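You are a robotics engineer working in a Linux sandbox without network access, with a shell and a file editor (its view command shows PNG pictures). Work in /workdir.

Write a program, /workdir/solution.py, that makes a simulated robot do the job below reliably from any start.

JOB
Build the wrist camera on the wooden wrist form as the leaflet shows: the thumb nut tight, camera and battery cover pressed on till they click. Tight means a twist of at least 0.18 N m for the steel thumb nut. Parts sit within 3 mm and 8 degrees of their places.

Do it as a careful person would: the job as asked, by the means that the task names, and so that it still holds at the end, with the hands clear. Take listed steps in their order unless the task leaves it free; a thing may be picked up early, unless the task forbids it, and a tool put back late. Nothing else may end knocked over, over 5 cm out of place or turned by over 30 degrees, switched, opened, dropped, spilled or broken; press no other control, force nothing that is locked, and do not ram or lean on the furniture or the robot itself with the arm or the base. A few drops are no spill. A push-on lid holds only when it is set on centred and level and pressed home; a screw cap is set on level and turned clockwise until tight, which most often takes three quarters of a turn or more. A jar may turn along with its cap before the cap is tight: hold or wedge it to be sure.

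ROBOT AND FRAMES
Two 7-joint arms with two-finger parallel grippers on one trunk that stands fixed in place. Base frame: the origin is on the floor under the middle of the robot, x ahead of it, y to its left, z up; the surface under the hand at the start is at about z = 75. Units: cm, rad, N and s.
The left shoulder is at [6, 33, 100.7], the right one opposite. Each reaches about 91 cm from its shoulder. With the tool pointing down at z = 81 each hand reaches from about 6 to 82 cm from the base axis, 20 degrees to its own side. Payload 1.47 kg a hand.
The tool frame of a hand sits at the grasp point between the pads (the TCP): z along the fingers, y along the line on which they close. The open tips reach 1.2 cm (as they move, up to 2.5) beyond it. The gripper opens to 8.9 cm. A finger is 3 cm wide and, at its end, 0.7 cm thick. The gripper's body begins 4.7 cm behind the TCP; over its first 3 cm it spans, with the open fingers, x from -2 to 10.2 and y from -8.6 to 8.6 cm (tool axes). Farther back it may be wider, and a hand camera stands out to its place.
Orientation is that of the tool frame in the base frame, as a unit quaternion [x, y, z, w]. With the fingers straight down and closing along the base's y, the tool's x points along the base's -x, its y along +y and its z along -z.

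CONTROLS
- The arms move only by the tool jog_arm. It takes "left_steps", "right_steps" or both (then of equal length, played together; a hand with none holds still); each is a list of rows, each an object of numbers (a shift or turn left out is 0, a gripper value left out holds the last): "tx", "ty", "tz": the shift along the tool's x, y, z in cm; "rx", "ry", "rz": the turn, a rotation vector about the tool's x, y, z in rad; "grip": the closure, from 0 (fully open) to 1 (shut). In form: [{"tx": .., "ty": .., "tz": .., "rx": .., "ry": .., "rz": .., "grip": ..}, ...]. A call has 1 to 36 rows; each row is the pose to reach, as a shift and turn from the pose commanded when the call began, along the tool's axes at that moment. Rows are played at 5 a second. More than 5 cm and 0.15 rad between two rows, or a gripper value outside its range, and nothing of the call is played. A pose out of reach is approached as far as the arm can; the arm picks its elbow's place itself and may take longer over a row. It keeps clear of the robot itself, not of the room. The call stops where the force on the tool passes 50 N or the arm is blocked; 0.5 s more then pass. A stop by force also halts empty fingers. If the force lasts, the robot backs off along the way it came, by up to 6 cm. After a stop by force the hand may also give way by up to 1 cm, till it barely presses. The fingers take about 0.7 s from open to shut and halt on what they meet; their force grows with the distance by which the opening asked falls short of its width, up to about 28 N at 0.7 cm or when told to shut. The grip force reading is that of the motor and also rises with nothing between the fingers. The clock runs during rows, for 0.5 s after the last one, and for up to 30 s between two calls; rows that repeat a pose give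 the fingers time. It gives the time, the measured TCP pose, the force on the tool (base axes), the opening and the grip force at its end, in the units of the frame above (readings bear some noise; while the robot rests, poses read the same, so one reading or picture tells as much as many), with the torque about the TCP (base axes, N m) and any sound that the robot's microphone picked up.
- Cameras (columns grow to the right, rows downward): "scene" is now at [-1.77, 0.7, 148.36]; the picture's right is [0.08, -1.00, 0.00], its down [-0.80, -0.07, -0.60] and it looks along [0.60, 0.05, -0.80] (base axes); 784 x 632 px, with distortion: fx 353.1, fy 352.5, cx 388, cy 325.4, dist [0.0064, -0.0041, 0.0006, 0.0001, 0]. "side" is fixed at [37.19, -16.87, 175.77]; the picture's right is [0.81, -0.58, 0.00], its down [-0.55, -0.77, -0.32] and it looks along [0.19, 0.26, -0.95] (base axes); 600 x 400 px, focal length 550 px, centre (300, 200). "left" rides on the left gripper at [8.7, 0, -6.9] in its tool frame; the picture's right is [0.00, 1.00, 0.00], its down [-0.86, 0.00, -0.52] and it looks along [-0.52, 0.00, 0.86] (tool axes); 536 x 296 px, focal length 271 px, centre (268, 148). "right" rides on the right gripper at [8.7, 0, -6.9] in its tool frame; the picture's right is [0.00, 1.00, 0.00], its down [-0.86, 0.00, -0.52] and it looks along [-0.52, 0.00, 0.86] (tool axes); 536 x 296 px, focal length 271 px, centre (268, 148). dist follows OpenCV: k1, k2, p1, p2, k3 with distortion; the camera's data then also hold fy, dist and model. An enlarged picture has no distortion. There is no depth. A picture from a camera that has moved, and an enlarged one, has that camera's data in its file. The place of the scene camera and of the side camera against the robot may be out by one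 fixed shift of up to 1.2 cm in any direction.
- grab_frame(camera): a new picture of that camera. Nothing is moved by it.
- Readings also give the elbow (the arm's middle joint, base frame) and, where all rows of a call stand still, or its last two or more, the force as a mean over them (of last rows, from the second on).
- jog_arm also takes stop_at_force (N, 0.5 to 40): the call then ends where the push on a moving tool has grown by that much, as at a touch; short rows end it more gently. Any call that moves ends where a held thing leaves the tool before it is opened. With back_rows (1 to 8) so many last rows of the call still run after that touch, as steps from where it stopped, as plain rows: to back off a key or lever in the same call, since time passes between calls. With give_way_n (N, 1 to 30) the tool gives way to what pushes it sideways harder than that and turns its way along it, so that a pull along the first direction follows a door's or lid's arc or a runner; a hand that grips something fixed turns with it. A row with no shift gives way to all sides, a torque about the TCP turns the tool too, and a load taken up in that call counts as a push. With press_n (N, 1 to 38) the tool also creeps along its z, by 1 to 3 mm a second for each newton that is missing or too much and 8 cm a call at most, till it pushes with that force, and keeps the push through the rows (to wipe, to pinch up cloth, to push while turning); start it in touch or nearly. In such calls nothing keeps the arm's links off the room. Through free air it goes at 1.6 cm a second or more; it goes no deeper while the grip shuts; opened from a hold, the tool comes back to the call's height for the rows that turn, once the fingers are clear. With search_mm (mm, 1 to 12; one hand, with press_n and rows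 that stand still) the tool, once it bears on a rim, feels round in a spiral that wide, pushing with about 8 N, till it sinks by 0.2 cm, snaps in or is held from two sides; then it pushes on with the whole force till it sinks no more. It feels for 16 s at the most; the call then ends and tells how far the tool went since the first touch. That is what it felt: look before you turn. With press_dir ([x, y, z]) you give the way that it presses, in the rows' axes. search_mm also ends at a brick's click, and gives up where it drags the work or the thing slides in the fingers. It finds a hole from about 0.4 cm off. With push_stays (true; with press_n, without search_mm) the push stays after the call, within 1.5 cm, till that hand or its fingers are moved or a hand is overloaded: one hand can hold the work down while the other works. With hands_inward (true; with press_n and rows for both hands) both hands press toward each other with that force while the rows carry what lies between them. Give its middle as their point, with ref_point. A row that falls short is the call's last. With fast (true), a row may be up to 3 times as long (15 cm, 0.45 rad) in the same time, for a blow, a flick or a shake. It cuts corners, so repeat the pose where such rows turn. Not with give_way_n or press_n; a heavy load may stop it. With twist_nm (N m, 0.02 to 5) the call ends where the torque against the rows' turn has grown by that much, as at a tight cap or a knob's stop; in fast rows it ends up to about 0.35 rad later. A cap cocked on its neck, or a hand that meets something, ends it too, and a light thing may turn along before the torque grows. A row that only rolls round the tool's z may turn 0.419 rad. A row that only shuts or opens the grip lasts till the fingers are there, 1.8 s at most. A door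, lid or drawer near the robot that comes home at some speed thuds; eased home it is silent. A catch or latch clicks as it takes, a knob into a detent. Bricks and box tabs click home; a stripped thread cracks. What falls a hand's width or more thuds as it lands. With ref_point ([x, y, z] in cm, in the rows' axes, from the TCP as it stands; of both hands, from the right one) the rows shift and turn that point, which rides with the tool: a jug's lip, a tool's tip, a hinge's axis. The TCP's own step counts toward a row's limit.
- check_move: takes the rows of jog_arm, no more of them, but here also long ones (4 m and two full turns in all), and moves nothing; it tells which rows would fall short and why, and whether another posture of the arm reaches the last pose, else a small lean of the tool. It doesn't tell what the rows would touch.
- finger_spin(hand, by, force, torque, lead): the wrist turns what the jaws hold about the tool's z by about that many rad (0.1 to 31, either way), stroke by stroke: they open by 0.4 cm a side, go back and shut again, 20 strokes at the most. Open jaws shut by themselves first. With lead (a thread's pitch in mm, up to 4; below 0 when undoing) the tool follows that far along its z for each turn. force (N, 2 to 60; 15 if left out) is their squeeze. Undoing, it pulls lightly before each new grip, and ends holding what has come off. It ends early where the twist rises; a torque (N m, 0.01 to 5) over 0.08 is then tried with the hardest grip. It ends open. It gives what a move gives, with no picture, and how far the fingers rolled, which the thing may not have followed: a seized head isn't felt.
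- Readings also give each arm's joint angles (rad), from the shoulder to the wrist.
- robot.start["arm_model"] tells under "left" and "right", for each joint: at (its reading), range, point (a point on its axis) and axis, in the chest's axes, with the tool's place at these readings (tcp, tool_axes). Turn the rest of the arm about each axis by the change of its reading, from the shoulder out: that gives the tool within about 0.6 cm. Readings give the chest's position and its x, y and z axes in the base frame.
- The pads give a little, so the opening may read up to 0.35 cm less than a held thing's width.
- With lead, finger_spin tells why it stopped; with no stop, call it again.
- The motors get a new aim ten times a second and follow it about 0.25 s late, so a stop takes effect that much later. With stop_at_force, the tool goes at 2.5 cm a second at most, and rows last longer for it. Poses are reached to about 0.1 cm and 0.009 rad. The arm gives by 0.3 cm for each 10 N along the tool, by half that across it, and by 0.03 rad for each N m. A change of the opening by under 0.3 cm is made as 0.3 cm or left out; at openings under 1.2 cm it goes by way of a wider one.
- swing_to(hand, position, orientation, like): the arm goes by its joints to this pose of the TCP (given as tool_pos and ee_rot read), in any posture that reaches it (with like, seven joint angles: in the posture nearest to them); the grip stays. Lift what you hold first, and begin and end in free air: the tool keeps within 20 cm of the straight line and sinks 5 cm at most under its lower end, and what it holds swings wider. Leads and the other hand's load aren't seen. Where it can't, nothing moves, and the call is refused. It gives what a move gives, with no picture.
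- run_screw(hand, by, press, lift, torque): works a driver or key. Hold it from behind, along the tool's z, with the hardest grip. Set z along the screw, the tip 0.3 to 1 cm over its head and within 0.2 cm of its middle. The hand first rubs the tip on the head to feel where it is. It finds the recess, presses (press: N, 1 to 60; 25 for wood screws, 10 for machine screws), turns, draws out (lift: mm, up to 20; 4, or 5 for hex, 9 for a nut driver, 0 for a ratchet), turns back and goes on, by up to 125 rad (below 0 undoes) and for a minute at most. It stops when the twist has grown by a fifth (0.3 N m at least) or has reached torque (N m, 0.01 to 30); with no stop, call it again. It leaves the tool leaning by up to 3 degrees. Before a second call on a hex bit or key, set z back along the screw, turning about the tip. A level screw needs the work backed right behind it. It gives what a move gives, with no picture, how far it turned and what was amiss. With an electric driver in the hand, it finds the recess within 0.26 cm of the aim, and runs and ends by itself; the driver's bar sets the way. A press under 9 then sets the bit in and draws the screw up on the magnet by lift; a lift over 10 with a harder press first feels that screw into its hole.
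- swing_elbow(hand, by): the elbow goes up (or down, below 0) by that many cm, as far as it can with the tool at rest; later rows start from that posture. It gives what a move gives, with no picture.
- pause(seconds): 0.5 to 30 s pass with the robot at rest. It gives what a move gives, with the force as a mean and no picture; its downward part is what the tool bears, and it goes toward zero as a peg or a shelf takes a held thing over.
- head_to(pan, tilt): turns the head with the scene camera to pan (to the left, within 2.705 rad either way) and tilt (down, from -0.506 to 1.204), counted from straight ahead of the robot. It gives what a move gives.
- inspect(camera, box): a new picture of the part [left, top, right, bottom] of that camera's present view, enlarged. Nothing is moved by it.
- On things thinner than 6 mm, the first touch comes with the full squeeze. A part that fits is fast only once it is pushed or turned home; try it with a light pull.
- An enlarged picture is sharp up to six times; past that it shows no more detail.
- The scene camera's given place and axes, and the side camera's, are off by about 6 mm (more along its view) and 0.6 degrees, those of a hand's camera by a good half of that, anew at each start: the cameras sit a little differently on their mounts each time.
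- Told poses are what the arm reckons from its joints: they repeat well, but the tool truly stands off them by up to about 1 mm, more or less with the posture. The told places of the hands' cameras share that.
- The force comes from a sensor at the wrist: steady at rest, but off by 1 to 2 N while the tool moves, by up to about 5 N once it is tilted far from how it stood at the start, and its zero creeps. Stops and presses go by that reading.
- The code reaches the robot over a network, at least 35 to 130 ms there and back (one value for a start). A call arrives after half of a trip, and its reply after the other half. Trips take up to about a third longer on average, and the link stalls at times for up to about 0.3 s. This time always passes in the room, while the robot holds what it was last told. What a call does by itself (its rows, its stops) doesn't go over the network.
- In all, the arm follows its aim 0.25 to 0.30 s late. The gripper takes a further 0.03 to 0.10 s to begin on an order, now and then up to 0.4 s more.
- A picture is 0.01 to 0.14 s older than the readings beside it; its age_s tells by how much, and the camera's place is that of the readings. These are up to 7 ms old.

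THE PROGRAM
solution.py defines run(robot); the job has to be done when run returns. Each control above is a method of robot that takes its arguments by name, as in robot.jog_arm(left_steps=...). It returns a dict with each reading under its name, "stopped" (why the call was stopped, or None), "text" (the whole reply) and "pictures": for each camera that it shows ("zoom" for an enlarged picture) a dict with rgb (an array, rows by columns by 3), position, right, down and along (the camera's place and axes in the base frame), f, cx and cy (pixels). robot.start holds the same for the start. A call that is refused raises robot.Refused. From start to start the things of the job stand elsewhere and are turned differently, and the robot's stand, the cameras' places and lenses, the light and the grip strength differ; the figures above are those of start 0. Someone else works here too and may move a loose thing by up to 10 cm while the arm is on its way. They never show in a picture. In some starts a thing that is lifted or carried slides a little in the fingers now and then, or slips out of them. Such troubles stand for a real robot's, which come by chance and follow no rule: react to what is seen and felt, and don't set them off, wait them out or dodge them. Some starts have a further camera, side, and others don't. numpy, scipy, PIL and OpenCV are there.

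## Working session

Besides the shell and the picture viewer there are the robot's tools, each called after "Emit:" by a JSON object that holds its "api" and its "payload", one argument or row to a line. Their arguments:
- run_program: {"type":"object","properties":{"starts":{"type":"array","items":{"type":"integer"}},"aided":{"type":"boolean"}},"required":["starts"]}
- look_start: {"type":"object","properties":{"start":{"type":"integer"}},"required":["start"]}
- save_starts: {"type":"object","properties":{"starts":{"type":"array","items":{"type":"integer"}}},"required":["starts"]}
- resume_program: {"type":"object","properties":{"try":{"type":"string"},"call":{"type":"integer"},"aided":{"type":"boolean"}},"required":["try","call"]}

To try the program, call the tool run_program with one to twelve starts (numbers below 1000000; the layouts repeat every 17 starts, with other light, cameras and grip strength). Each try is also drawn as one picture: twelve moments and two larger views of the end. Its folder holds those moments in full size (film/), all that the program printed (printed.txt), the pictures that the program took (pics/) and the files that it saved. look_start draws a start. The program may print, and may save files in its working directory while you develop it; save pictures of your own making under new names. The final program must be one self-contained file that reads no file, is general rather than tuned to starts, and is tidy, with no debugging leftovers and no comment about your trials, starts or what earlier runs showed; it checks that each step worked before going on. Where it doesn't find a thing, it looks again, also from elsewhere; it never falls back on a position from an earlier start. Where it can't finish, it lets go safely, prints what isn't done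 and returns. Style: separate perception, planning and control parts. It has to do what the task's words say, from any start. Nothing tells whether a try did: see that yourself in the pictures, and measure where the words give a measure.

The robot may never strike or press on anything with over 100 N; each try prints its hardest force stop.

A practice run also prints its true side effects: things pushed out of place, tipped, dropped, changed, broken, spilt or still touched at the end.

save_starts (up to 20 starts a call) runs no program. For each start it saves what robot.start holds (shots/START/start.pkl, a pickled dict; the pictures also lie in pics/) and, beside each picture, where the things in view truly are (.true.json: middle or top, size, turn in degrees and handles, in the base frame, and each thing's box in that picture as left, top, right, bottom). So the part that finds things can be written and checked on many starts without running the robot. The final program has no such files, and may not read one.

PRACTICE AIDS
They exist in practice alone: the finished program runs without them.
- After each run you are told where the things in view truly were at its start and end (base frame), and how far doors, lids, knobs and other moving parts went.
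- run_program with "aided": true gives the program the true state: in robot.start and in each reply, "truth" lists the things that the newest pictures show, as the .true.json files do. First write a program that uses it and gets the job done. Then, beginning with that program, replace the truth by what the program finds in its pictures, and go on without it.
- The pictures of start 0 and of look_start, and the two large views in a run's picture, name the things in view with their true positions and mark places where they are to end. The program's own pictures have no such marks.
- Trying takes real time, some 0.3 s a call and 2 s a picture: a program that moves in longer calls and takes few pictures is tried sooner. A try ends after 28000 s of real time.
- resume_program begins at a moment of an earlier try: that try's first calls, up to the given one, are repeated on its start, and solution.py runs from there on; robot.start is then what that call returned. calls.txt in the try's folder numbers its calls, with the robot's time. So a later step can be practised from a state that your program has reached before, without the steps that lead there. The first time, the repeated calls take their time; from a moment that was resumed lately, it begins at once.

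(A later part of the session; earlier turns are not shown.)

```bash
cd /workdir/runs; for d in 013_*; do echo == $d; grep -h "SETBACK\|SLID\|insert height\|end real\|heard\|finger_spin" $d/log.txt | sed 's/ q \[[^]]*\]//' | cut -c1-230; done
```

```text
== 013_start1
[ 104  121.9] insert height 0.041091721436743  truth c[58.6, 2.0, 81.6] yaw90.0 tilt0 z[77.2, 86.0]
[ 137  166.0] insert height -0.03920859909918306  truth c[58.6, -1.8, 82.0] yaw-90.0 tilt0 z[81.2, 82.9]
[ 170  209.2] insert height -0.08687748327095335  truth c[58.6, 2.0, 83.3] yaw-90.0 tilt1 z[81.7, 84.9]
[ 183  226.9] SETBACK in locate the thumb nut is no longer where it was
[ 183  226.9] SETBACK in pick the thumb nut is no longer where it was
[ 231  276.4] held ov37 thumb nut (58.52,1.99,85.92 yaw-120.2 tilt0.4) sup 0.91 slid [-0.01  -0.005  0.406 -0.     0.009  0.   ] SLID  truth c[58.6, 1.9, 86.7] yaw-46.0 tilt0 z[85.9, 87.5]
[ 233  279.0] insert height 0.6687734836225161  truth c[58.6, 2.0, 86.2] yaw-46.0 tilt0 z[85.5, 87.0]
[ 234  343.2]    finger_spin right  {'by': 31, 'force': 15, 'torque': 0.3, 'lead': 1.0} -> [58.36, 2.06, 88.56] w 4.17 F [0.2, -0.2, -0.3] M [0.01, 0.02, 0.0] ['fingers rolled: 20.071', 'strokes: 7'] 
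[ 235  404.3]    finger_spin right  {'by': 31, 'force': 15, 'torque': 0.3, 'lead': 1.0} -> [58.37, 1.99, 88.61] w 4.17 F [0.4, 0.1, -0.5] M [-0.03, 0.05, 0.01] ['fingers rolled: 15.708', 'strokes: 6'] 
[ 236  428.3]    finger_spin right  {'by': 31, 'force': 15, 'torque': 0.3, 'lead': 1.0} -> [58.46, 2.04, 88.56] w 4.2 F [0.5, 0.4, -0.3] M [-0.08, 0.07, 0.0] ['fingers rolled: 2.339', 'strokes: 3', 'stopped: the twist at the wrist
[ 265  463.4] insert height 0.14790637611663726  truth c[58.6, -5.2, 83.6] yaw-87.0 tilt0 z[81.8, 85.3]
[ 266  466.5]    jog_arm right 12 {'press_n': 25, 'press_dir': [0.0006541601027184084, 6.332930600372718e-05, 0.9999997840319559]} -> [58.91, -5.18, 85.67] w 3.99 F [-9.7, -6.3, 24.5] M [-0.23, 0.46, 0.13] ['heard: snap'] 
[ 286  498.2] held ov49 battery (64.69,-4.81,87.58 yaw-87.1 tilt11.3) sup 0.80 slid [ 0.089 -0.001 -0.074 -0.    -0.198  0.   ] SLID  truth c[64.6, -5.0, 88.8] yaw-87.0 tilt0 z[87.5, 90.2]
[ 299  509.0] insert height 1.2867426649728202  truth c[58.9, -5.0, 85.6] yaw-87.0 tilt11 z[84.1, 87.2]
[ 331  547.1] insert height 0.18922033260949433  truth c[58.9, -5.2, 85.8] yaw93.0 tilt1 z[85.0, 86.7]
[ 332  550.3]    jog_arm left 12 {'press_n': 25, 'press_dir': [0.013056717787751162, -0.0035308912688488555, 0.999908523279734]} -> [58.93, -5.16, 87.45] w 5.61 F [-11.7, 8.0, 24.8] M [0.21, 0.35, 0.1] ['heard: snap'] 
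[ 340  565.6] end real 371
== 013_start2
[  99  128.5] insert height 0.05463950610774759  truth c[63.6, 7.0, 81.6] yaw91.0 tilt1 z[77.2, 86.0]
[ 147  200.5] insert height -0.019338323124117096  truth c[63.6, 3.1, 82.1] yaw-89.0 tilt0 z[81.2, 83.0]
[ 165  227.0] held ov23 marker block (69.36,7.00,88.38 yaw90.0 tilt0.0) sup 0.95 slid [-0.128 -0.005  0.122 -0.001  0.001  0.001] SLID  truth c[69.4, 7.1, 90.1] yaw-90.0 tilt0 z[88.5, 91.7]
[ 180  246.4] insert height -0.0621499815547395  truth c[63.6, 7.0, 83.3] yaw-90.0 tilt0 z[81.7, 84.9]
[ 211  284.2] insert height 0.6197820016119806  truth c[63.6, 7.1, 86.2] yaw-108.0 tilt0 z[85.5, 87.0]
[ 212  345.4]    finger_spin left  {'by': 31, 'force': 15, 'torque': 0.3, 'lead': 1.0} -> [63.39, 7.04, 88.25] w 4.12 F [-0.2, -0.3, -0.1] M [0.06, -0.03, 0.01] ['fingers rolled: 16.755', 'strokes: 6'] 
[ 213  406.0]    finger_spin left  {'by': 31, 'force': 15, 'torque': 0.3, 'lead': 1.0} -> [63.43, 7.16, 88.12] w 4.15 F [0.1, -0.1, -0.3] M [0.03, 0.02, 0.01] ['fingers rolled: 16.057', 'strokes: 6'] 
[ 214  440.5]    finger_spin left  {'by': 31, 'force': 15, 'torque': 0.3, 'lead': 1.0} -> [63.44, 7.11, 88.09] w 4.15 F [-0.2, -0.1, 0.1] M [0.03, -0.03, 0.01] ['fingers rolled: 5.393', 'strokes: 4', 'stopped: the twist at the wri
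[ 234  473.0] held ov43 camera body (56.73,-14.85,77.42 yaw45.1 tilt0.1) sup 0.84 slid [-0.157 -0.011  0.149  0.001 -0.001  0.002] SLID  truth c[57.0, -15.0, 79.3] yaw45.0 tilt0 z[77.5, 81.0]
[ 259  509.7] insert height 0.14914721991033275  truth c[63.3, -0.2, 83.6] yaw-88.0 tilt0 z[81.8, 85.4]
[ 260  512.9]    jog_arm right 12 {'press_n': 25, 'press_dir': [0.004594207033361003, 0.005448979237592359, 0.9999746006209368]} -> [63.86, -0.21, 85.74] w 4.0 F [-7.5, -4.7, 24.2] M [-0.32, 0.36, 0.12] ['heard: snap'] 
[ 280  546.3] held ov53 battery (57.66,-0.29,87.36 yaw-88.2 tilt1.0) sup 0.87 slid [-0.245 -0.001  0.231 -0.    -0.016  0.003] SLID  truth c[57.8, -0.4, 88.9] yaw92.0 tilt0 z[87.6, 90.3]
[ 294  559.7] insert height -0.1392531436636233  truth c[63.8, -0.2, 84.7] yaw92.0 tilt1 z[83.3, 86.1]
[ 327  603.8] insert height 0.21382772497038616  truth c[63.8, -0.2, 85.8] yaw92.0 tilt1 z[85.0, 86.7]
[ 328  607.0]    jog_arm right 12 {'press_n': 25, 'press_dir': [0.012066669138659772, -0.0027144470299245264, 0.9999235107113043]} -> [63.8, -0.23, 87.41] w 5.6 F [-11.8, -7.2, 25.3] M [-0.3, 0.46, 0.18] ['heard: snap'] 
[ 336  622.3] end real 389
== 013_start3
[  48   64.7] end real 31
== 013_start7
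[ 112  130.1] insert height -0.008404104450860927  truth c[68.5, 1.9, 81.6] yaw90.0 tilt0 z[77.2, 86.0]
[ 131  163.9] held ov11 camera bracket (67.41,7.24,87.97 yaw-90.6 tilt1.4) sup 0.84 slid [-0.013  0.009  0.467  0.004  0.019  0.001] SLID  truth c[67.3, 3.5, 88.9] yaw-90.0 tilt1 z[87.9, 89.8]
[ 146  184.2] insert height -0.02844702235840657  truth c[68.7, -1.8, 82.0] yaw-90.0 tilt0 z[81.2, 82.9]
[ 180  229.0] insert height -0.05838282612752721  truth c[68.6, 2.1, 83.3] yaw-90.0 tilt0 z[81.7, 84.9]
[ 212  269.8] insert height 0.5679258945712888  truth c[68.7, 2.0, 86.3] yaw-150.0 tilt1 z[85.5, 87.0]
[ 213  335.0]    finger_spin left  {'by': 31, 'force': 15, 'torque': 0.3, 'lead': 1.0} -> [68.52, 1.92, 88.19] w 4.2 F [0.6, 0.3, 0.0] M [-0.03, 0.09, -0.02] ['fingers rolled: 20.595', 'strokes: 7'] 
[ 214  394.4]    finger_spin left  {'by': 31, 'force': 15, 'torque': 0.3, 'lead': 1.0} -> [68.59, 1.96, 88.08] w 4.2 F [0.4, 0.1, -0.1] M [-0.01, 0.05, -0.02] ['fingers rolled: 15.708', 'strokes: 6'] 
[ 215  418.2]    finger_spin left  {'by': 31, 'force': 15, 'torque': 0.3, 'lead': 1.0} -> [68.61, 1.97, 88.03] w 4.2 F [0.5, 0.2, -0.2] M [-0.03, 0.07, -0.03] ['fingers rolled: 1.902', 'strokes: 3', 'stopped: the twist at the wris
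[ 249  475.1] SETBACK in insert the camera body slipped out of the fingers
[ 274  507.1] held ov44 camera body (69.11,-11.22,84.78 yaw-88.9 tilt0.7) sup 0.91 slid [-0.069  0.005  0.464 -0.001  0.009 -0.002] SLID  truth c[68.7, -11.3, 86.6] yaw-88.0 tilt1 z[84.8, 88.4]
[ 284  517.2] insert height 0.09754726101689926  truth c[68.6, -5.2, 83.6] yaw-88.0 tilt0 z[81.8, 85.3]
[ 285  520.3]    jog_arm right 12 {'press_n': 25, 'press_dir': [0.008152662840511814, -0.00016381804096245794, 0.9999667530734503]} -> [69.08, -5.22, 86.12] w 3.99 F [-8.7, -5.6, 24.0] M [-0.03, 0.4, 0.23] ['heard: snap'] 
[ 303  546.1] held ov52 battery (69.26,-11.13,87.58 yaw-87.7 tilt0.4) sup 0.91 slid [-0.128 -0.002  0.114 -0.    -0.009  0.   ] SLID  truth c[69.3, -11.2, 89.1] yaw93.0 tilt0 z[87.7, 90.4]
[ 306  547.8] held ov53 battery (67.34,0.21,87.40 yaw-87.7 tilt0.2) sup 0.87 slid [ 0.025 -0.001  0.169 -0.     0.003 -0.   ] SLID  truth c[67.4, 0.2, 88.9] yaw93.0 tilt0 z[87.5, 90.2]
[ 317  559.1] insert height -0.028165709105039127  truth c[69.1, -5.2, 84.7] yaw93.0 tilt0 z[83.3, 86.0]
[ 348  591.8] insert height 0.17567191469285603  truth c[69.0, -5.2, 85.8] yaw93.0 tilt1 z[85.0, 86.7]
[ 349  594.9]    jog_arm right 12 {'press_n': 25, 'press_dir': [0.0037172537451755517, 0.0049413861466356505, 0.9999808821810268]} -> [69.13, -5.11, 87.53] w 5.6 F [-10.0, -6.1, 24.8] M [0.06, 0.5, 0.12] ['heard: snap'] 
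[ 357  605.4] end real 380
```

```bash
cd /workdir; ls dev dev/src runs; wc -l dev/src/*.py
```

```text
dev:
b1.pkl
b1.py
b2.pkl
b2.py
build.sh
bundle.py
dv.py
e1.py
e2.py
e3.py
e4.py
e5.py
fitlib.py
kin.py
lg.py
mont.py
o1
o2
ovm.py
pmodels.py
ring0.pkl
ring1.pkl
src
sv
t1.py
t2.py
t3.py
t4.py
t5.py
t6.py
trace.py
x1.py
xbase.py

dev/src:
10_geometry.py
20_models.py
30_perception.py
40_planning.py
50_control.py
60_job.py

runs:
002_start0
003_start0
004_start0
005_start0
006_start0
007_start0
008_start17
008_start18
008_start19
008_start20
008_start21
008_start22
008_start23
008_start24
008_start25
009_start26
009_start27
009_start28
009_start29
009_start30
009_start31
009_start32
009_start33
010_start0
011_start0
012_start0
013_start1
013_start2
013_start3
013_start7
   91 dev/src/10_geometry.py
  356 dev/src/20_models.py
  396 dev/src/30_perception.py
  256 dev/src/40_planning.py
  124 dev/src/50_control.py
  248 dev/src/60_job.py
 1471 total
```

```bash
cd /workdir/dev; cat src/00*.py 2>/dev/null; cat src/10_geometry.py src/20_models.py
```

```text
"""Build the wrist camera on the wooden wrist form.

Parts of this file: geometry, shapes of the things, perception, planning, control, the job.
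Lengths are in cm and angles in rad; a pose is a 4x4 matrix in the base frame unless named otherwise.
"""
from dataclasses import dataclass
from functools import cached_property, lru_cache
from itertools import islice, product

import cv2
import numpy as np
from scipy.spatial import ConvexHull
from scipy.spatial.transform import Rotation

# ======================================================================================
# Geometry
# ======================================================================================

TABLE = 75.0
HANDS = ("left", "right")
UP = np.array([0.0, 0.0, 1.0])


def frame(rotation=None, position=(0, 0, 0)):
    pose = np.eye(4)
    if rotation is not None:
        pose[:3, :3] = rotation
    pose[:3, 3] = position
    return pose


def shift(x=0.0, y=0.0, z=0.0):
    return frame(None, (x, y, z))


def twist(vector):
    """The pose with this shift and rotation vector."""
    return frame(Rotation.from_rotvec(vector[3:]).as_matrix(), vector[:3])


def untwist(pose):
    return np.r_[pose[:3, 3], Rotation.from_matrix(pose[:3, :3]).as_rotvec()]


def upright(x, y, z, yaw):
    return twist([x, y, z, 0, 0, yaw])


def downward(x, y, z, yaw):
    """A tool pose with the fingers straight down; at yaw 0 its camera looks away from the robot."""
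    return upright(x, y, z, yaw) @ frame(np.diag([-1.0, 1.0, -1.0]))


def inverse(pose):
    return frame(pose[:3, :3].T, -pose[:3, :3].T @ pose[:3, 3])


def carry(pose, points):
    return np.asarray(points, float) @ pose[:3, :3].T + pose[:3, 3]


def turned_about(pose, point, rotation_vector):
    """The pose, turned about an axis of the base frame through the point."""
    return shift(*point) @ twist(np.r_[0, 0, 0, rotation_vector]) @ shift(*-np.asarray(point)) @ pose


def heading(pose):
    return np.arctan2(pose[1, 0], pose[0, 0])


def tool_heading(pose):
    return np.arctan2(-pose[0, 1], pose[1, 1])


def tilt(pose):
    return np.arccos(min(1.0, abs(pose[2, 2])))


def wrap(angle, period=2 * np.pi):
    return (angle + period / 2) % period - period / 2


def unit(vectors):
    return vectors / np.maximum(np.linalg.norm(vectors, axis=-1, keepdims=True), 1e-12)


def nearest_rotation(matrix):
    u, _, vt = np.linalg.svd(matrix)
    return u @ vt


# ======================================================================================
# Shapes of the things. Each has its origin under its middle (the bracket: under its middle
# hole; the form: under the middle of the wrist), with z up.
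# ======================================================================================

def circle(centre, radius, count, axis=2):
    angles = np.arange(count) * 2 * np.pi / count
    points = np.insert(radius * np.c_[np.cos(angles), np.sin(angles)], axis, 0.0, axis=1)
    return points + centre


class Shape:
    """Convex solids, which hide things and get in the way, and the edges that show in a picture."""

    def __init__(self):
        self.solids = []
        self.lines = []

    def solid(self, corners):
        self.solids.append(np.array(corners, float))

    def block(self, xs, ys, zs):
        self.solid(list(product(xs, ys, zs)))

    def line(self, start, end, weight=1.0, radius=0.0):
        """An edge; with a radius, one flank of a round rod along this line."""
        self.lines.append(np.r_[start, end, radius, weight])

    def path(self, points, weight=1.0):
        for start, end in zip(points, points[1:]):
            self.line(start, end, weight)

    def loop(self, points, weight=1.0):
        self.path([*points, points[0]], weight)

    def rectangle(self, xs, ys, z, weight=1.0):
        self.loop([(xs[i], ys[j], z) for i, j in ((0, 0), (1, 0), (1, 1), (0, 1))], weight)

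    def box_edges(self, xs, ys, zs, weight=1.0):
        self.rectangle(xs, ys, zs[1], weight)
        self.rectangle(xs, ys, zs[0], weight / 2)
        for x, y in product(xs, ys):
            self.line((x, y, zs[0]), (x, y, zs[1]), weight)

    def box(self, xs, ys, zs, weight=1.0):
        self.block(xs, ys, zs)
        self.box_edges(xs, ys, zs, weight)

    def ring(self, centre, radius, count=16, axis=2, weight=1.0):
        self.loop(circle(centre, radius / np.cos(np.pi / count), count, axis), weight)

    def rod(self, start, end, radius, axis=2, weight=1.0):
        self.solid(np.r_[circle(start, radius * 0.97, 12, axis), circle(end, radius * 0.97, 12, axis)])
        self.line(start, end, weight, radius)
        self.line(start, end, weight, -radius)

    def finish(self, spacing=0.2):
        """Spread sample points along the edges and find the faces of the solids."""
        self.faces = [np.unique(ConvexHull(s).equations.round(6), axis=0) for s in self.solids]
        self.corners = np.concatenate(self.solids)
        low, high = self.corners.min(0), self.corners.max(0)
        self.middle, self.size = (low + high) / 2, high - low
        self.radius = np.linalg.norm(self.corners - self.middle, axis=1).max()
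        lines = np.array(self.lines).reshape(-1, 8)
        runs = lines[:, 3:6] - lines[:, :3]
        counts = np.maximum(1, np.round(np.linalg.norm(runs, axis=1) / spacing)).astype(int)
        which = np.repeat(np.arange(len(lines)), counts)
        along = np.concatenate([np.zeros(0)] + [(np.arange(n) + 0.5) / n for n in counts])
        self.points = lines[which, :3] + runs[which] * along[:, None]
        self.tangents = unit(runs[which])
        self.flanks, self.weights = lines[which, 6], lines[which, 7]
        return self

    def include(self, other, pose):
        self.solids += [carry(pose, solid) for solid in other.solids]
        self.lines += [np.r_[carry(pose, line[:3]), carry(pose, line[3:6]), line[6:]] for line in other.lines]

    def gap(self, points):
        """How far each point is outside the shape (a lower bound; below 0 inside)."""
        return np.min([(points @ f[:, :3].T + f[:, 3]).max(1) for f in self.faces], axis=0)

    def hides(self, points, eye, margin=-0.02):
        """Which points the shape, grown by the margin, hides from the eye."""
        hidden = np.zeros(len(points), bool)
        for faces in self.faces:
            height = points @ faces[:, :3].T + faces[:, 3] - margin
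            rate = (eye - points) @ faces[:, :3].T
            crossing = -height / np.where(np.abs(rate) < 1e-9, 1e-9, rate)
            enter = np.where(rate < -1e-9, crossing, 0).max(1).clip(0)
            leave = np.where(rate < -1e-9, 1, crossing).min(1).clip(None, 1)
            hidden |= enter < leave
        return hidden


def both(half):
    return -half, half


def form_shape():
    shape = Shape()
    shape.box(both(6.0), (-11.0, 5.0), (0, 0.97))
    for x, y in product(both(5.0), (-10.0, 4.0)):
        shape.ring((x, y, 1.12), 0.34, 12, weight=2.0)
    shape.box(both(2.79), (-8.58, -5.83), (0.97, 6.07))
    wrist = [(-2.58, 0.97), (-2.58, 4.1), (-1.42, 5.48), (1.42, 5.48), (2.58, 4.1), (2.58, 0.97)]
    shape.solid([(x, y, z) for x in both(5.5) for y, z in wrist])
    for x in both(5.5):
        shape.path([(x, y, z) for y, z in wrist[1:5]])
    for y, z in wrist[1:5]:
        shape.line((-5.5, y, z), (5.5, y, z), 0.5)
    rib = [(-2.88, 0.97), (-2.88, 4.2), (-1.55, 5.78), (1.55, 5.78), (2.88, 4.2), (2.88, 0.97)]
    for side in (-1, 1):
        shape.solid([(side * x, y, z) for x in (2.35, 2.86) for y, z in rib])
        for x in (2.35, 2.86):
            shape.path([(side * x, y, z) for y, z in rib[1:5]], 0.5)
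    return shape.finish(0.3)


def cuff_shape():
    shape = Shape()
    ends = both(2.19)
    shape.block(both(1.89), ends, (3.45, 3.9))
    shape.rectangle(both(1.89), ends, 3.9)
    for side in (-1, 1):
        shape.block((side * 2.7, side * 3.0), ends, (0, 2.06))
        slope = ((3.0, 2.06), (1.85, 3.55), (1.55, 3.4), (2.7, 1.95))
        shape.solid([(side * x, y, z) for y in ends for x, z in slope])
        shape.line((side * 3.0, ends[0], 2.06), (side * 3.0, ends[1], 2.06))
        shape.line((side * 3.0, ends[0], 0), (side * 3.0, ends[1], 0), 0.5)
        for y in ends:
            shape.path([(side * 3.0, y, 0), (side * 3.0, y, 2.06), (side * 1.88, y, 3.55)])
        shape.rod((0, side * 1.4, 3.9), (0, side * 1.4, 5.0), 0.2)
    shape.rod((0, 0, 3.9), (0, 0, 8.7), 0.285)
    shape.ring((0, 0, 8.8), 0.23, 8)
    return shape.finish()


def holes(shape, z):
    shape.ring((0, 0, z), 0.37, weight=1.5)
    for y in both(1.4):
        shape.ring((0, y, z), 0.277, 12, weight=1.5)


def bracket_shape():
    shape = Shape()
    tip, near, far, tongue, half, floor, top, wall = -2.0, 4.85, 9.54, 2.1, 3.84, 0.5, 1.7, 0.2
    notch = near + 1.15, far - 1.15
    shape.block((tip, near), both(tongue), (0, floor))
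    shape.block((near, far), both(half), (0, floor))
    shape.block((near, near + wall), both(half), (0, top))
    shape.block((far - wall, far), both(half), (0, top))
    shape.block((near, far), (half - wall, half), (0, top))
    shape.block((near, notch[0]), (-half, wall - half), (0, top))
    shape.block((notch[1], far), (-half, wall - half), (0, top))
    outline = [(near, -tongue), (tip, -tongue), (tip, tongue), (near, tongue),
               (near, half), (far, half), (far, -half), (near, -half)]
    shape.path([(x, y, floor) for x, y in outline[:4]])
    shape.loop([(x, y, 0) for x, y in outline], 0.5)
    holes(shape, floor)
    for inset, z, weight in ((0, top, 1.0), (wall, top, 0.7), (wall, floor, 0.5)):
        x0, x1, y = near + inset, far - inset, half - inset
        shape.path([(notch[0], -y, z), (x0, -y, z), (x0, y, z), (x1, y, z), (x1, -y, z), (notch[1], -y, z)], weight)
    for x, y in product((near, far), both(half)):
        shape.line((x, y, 0), (x, y, top))
    for x in notch:
        shape.path([(x, -half, floor), (x, -half, top), (x, wall - half, top), (x, wall - half, floor)])
    shape.line((notch[0], -half, floor), (notch[1], -half, floor))
    return shape.finish()


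def upright_square(half, low, high):
    return (-half, low), (half, low), (half, high), (-half, high)


def marker_shape():
    shape = Shape()
    shape.box(both(2.2), both(2.2), (0, 3.2))
    holes(shape, 3.2)
    tag = upright_square(1.167, 0.39, 2.725)
    for side in both(2.205):
        shape.loop([(side, u, z) for u, z in tag])
        shape.loop([(u, side, z) for u, z in tag])
    return shape.finish()


def nut_shape():
    shape = Shape()
    shape.solid(np.r_[circle((0, 0, 0), 1.38, 16), circle((0, 0, 1.36), 1.38, 16), circle((0, 0, 1.5), 1.27, 16)])
    shape.ring((0, 0, 1.5), 0.33, 16, weight=2.0)
    shape.ring((0, 0, 1.5), 1.293, 40)
    shape.ring((0, 0, 0.05), 1.37, 32, weight=0.2)
    return shape.finish()


def add_lens(shape):
    shape.rod((0, -3.49, 1.5), (0, -4.16, 1.5), 0.95, axis=1)
    shape.ring((0, -4.16, 1.5), 0.95, 20, axis=1)
    return shape


def body_shape():
    shape = Shape()
    xs, ys, well_x, well_y, rim_x, rim_y = both(2.0), both(3.49), 1.44, 2.24, 1.65, 2.45
    shape.block(xs, ys, (0, 1.6))
    shape.box_edges(xs, ys, (0, 3.2))
    for side in (-1, 1):
        shape.block((side * well_x, side * 2.0), ys, (0, 3.2))
        shape.block(xs, (side * well_y, side * 3.49), (0, 3.2))
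        shape.block((side * well_x, side * rim_x), both(rim_y), (0, 3.5))
        shape.block(both(rim_x), (side * well_y, side * rim_y), (0, 3.5))
        shape.loop([(side * 2.005, y, z) for y, z in upright_square(0.852, 1.2, 2.81)])
        shape.rectangle((side * 0.285, side * 0.715), both(0.315), 1.62)
    shape.rectangle(both(well_x), both(well_y), 3.5)
    shape.rectangle(both(rim_x), both(rim_y), 3.5, 0.5)
    return add_lens(shape).finish()


def battery_shape():
    shape = Shape()
    shape.box(both(1.3), both(2.1), (0, 2.7))
    return shape.finish()


def cover_shape():
    shape = Shape()
    shape.box(both(1.99), both(2.79), (0, 1.56))
    for half in (1.497, 1.169):
        shape.rectangle(both(half), both(half), 1.61, 1.5)
    return shape.finish()


OPENING = 8.88
PAD_HALF_WIDTH = 1.5
CAMERA_MOUNT = frame(nearest_rotation(np.array([[0, -0.8551, -0.5184], [1, 0, 0], [0, -0.5184, 0.8551]])),
                     (8.65, 0, -6.87))


def tip_depth(opening):
    """How far the finger tips reach beyond the TCP; they swing on parallel links."""
    return np.sqrt(5.5 ** 2 - (opening / 2 - 0.9) ** 2) - 2.98


def finger_solids(opening):
    tip, inner, solids = tip_depth(opening), opening / 2, []
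    pad = [(inner, tip), (inner + 0.72, tip), (inner + 1.3, tip - 1.2), (inner + 1.3, tip - 4.2), (inner, tip - 4.2)]
    elbow = min(inner + 5.0, 8.7), -3.3 - 0.36 * opening
    knuckle = [(inner, tip - 4.2), (inner + 1.3, tip - 3.8), (inner + 2.2, tip - 4.4), elbow, (elbow[0], -9), (0, -9)]
    for side, outline in product((-1, 1), (pad, knuckle)):
        solids.append([(x, side * y, z) for x in both(PAD_HALF_WIDTH) for y, z in outline])
    return solids


@lru_cache(maxsize=None)
def fingers_shape(opening):
    shape = Shape()
    for corners in finger_solids(opening):
        shape.solid(corners)
    return shape.finish()


@lru_cache(maxsize=None)
def hand_points(opening):
    """Points all over the lower side of the gripper and its camera, in the tool frame."""
    points = []
    for corners in np.array(finger_solids(opening)[0::2]), np.array(finger_solids(opening)[1::2]):
        for outline in corners[:, :corners.shape[1] // 2]:
            edge = np.concatenate([np.linspace(a, b, 5) for a, b in zip(outline, outline[1:])])
            points += [edge + (x, 0, 0) for x in np.linspace(0, 2 * PAD_HALF_WIDTH, 6)]
    slabs = ((both(2.1), both(5.4), -4.7), (both(4.0), both(5.6), -7.7), ((4, 10.3), both(1.8), -5.8),
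             (both(5.0), both(6.0), -14.0))
    for xs, ys, z in slabs:
        points.append(list(product(np.linspace(*xs, 8), np.linspace(*ys, 13), [z])))
    return np.concatenate(points)


@dataclass(frozen=True)
class Grip:
    """Where the pads take a part: their middle (x, y), the height of the tips, the width held, the room
    left on each side on the way in, and the tool's headings against the part (at 0 it closes along y)."""
    x: float
    y: float
    tips: float
    width: float
    room: float
    headings: tuple
    for_fitting: bool = True

    @property
    def opening(self):
        return min(OPENING, self.width + 2 * self.room)


@dataclass(frozen=True)
class Tint:
    """A colour against that of the table, as ranges of log(red/green), log(blue/green) and log(green)."""
    red: tuple
    blue: tuple
    light: tuple


@dataclass(frozen=True, eq=False)
class Thing:
    """`period` is the turn after which it looks the same; `spot` is a level patch of it (x, y, z, radius)
    that shows its tint; `front` is the detail that tells its front from its back. A part's `seat` is its
    pose on its `base`, and `entry` how far above the seat it first meets what it goes onto."""
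    name: str
    shape: Shape
    period: float
    tint: Tint
    spot: tuple
    grips: tuple = ()
    base: "Thing" = None
    seat: np.ndarray = None
    entry: float = 0.0
    front: Shape = None

    def like(self, pose, model):
        """Of the poses in which it looks as in this one, the one turned most nearly like the model."""
        turn = heading(inverse(pose) @ model)
        return pose @ upright(0, 0, 0, turn - wrap(turn, self.period) if self.period else turn)


def greyish(darkest, lightest):
    return Tint((-0.26, -0.03), (0.19, 0.55), (darkest, lightest))


WOOD = Tint((-0.07, 0.09), (-0.16, 0.17), (-1.0, 0.7))
PAPER = greyish(-0.35, 1.0)
ALONG_Y, ALONG_X = (0, np.pi), both(np.pi / 2)
ANY_WAY = tuple(np.arange(12) * np.pi / 6)
FULL_TURN = 2 * np.pi

FORM = Thing("wrist form", form_shape(), FULL_TURN, Tint((0.1, 0.45), (-0.35, 0.25), (-2.2, 0.2)), (0, -3, 2.5, 5.5))
CUFF = Thing("wrist cuff", cuff_shape(), np.pi, greyish(-1.3, 0.45), (0, 0, 3.5, 2.0),
             (Grip(0, 0, 5.35, 0.57, 1.3, ANY_WAY),),
             FORM, upright(0, 0, 2.17, np.pi / 2), 3.6)
BRACKET = Thing("camera bracket", bracket_shape(), FULL_TURN, Tint((0.33, 0.9), (-0.7, 0.1), (-1.6, 0.4)),
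                (4.9, 0, 0.6, 3.2),
                (Grip(7.195, 0, 0.65, 4.69, 0.6, ALONG_X), Grip(7.195, 3.74, 0.65, 0.2, 0.8, ALONG_Y, False)),
                CUFF, upright(0, 0, 4.0, np.pi), 4.8)
MARKER = Thing("marker block", marker_shape(), np.pi, greyish(-0.6, 1.0), (0, 0, 3.2, 2.0),
               (Grip(0, 0, 1.2, 4.4, 0.6, ALONG_X + ALONG_Y),),
               CUFF, shift(z=4.5), 4.3)
NUT = Thing("thumb nut", nut_shape(), 0.0, greyish(-1.0, 1.0), (0, 0, 1.5, 1.1),
            (Grip(0, 0, 0.3, 2.76, 0.6, ANY_WAY),),
            CUFF, shift(z=7.7), 1.1)
BODY = Thing("camera body", body_shape(), FULL_TURN, greyish(-3.0, -0.35), (0, 0, 2.5, 2.0),
             (Grip(0, 0, 1.6, 4.0, 0.6, ALONG_X), Grip(0, -0.335, 0.8, 7.65, 0.6, ALONG_Y, False)),
             BRACKET, shift(7.195, 0, 0.5), 1.2, add_lens(Shape()).finish(0.1))
BATTERY = Thing("battery", battery_shape(), np.pi, Tint((-1.2, -0.3), (0.5, 1.3), (-1.6, 0.5)), (0, 0, 2.4, 1.2),
                (Grip(0, 0, 2.0, 2.6, 0.6, ALONG_X), Grip(0, 0, 2.0, 4.2, 0.6, ALONG_Y)),
                BODY, shift(z=1.6), 1.9)
COVER = Thing("battery cover", cover_shape(), np.pi, greyish(-3.0, 1.0), (0, 0, 1.5, 2.0),
              (Grip(0, 0, 0.4, 4.0, 0.6, ALONG_X), Grip(0, 0, 0.4, 5.6, 0.6, ALONG_Y)),
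              BODY, shift(z=3.2), 1.1)
PARTS = (CUFF, BRACKET, MARKER, NUT, BODY, BATTERY, COVER)
```

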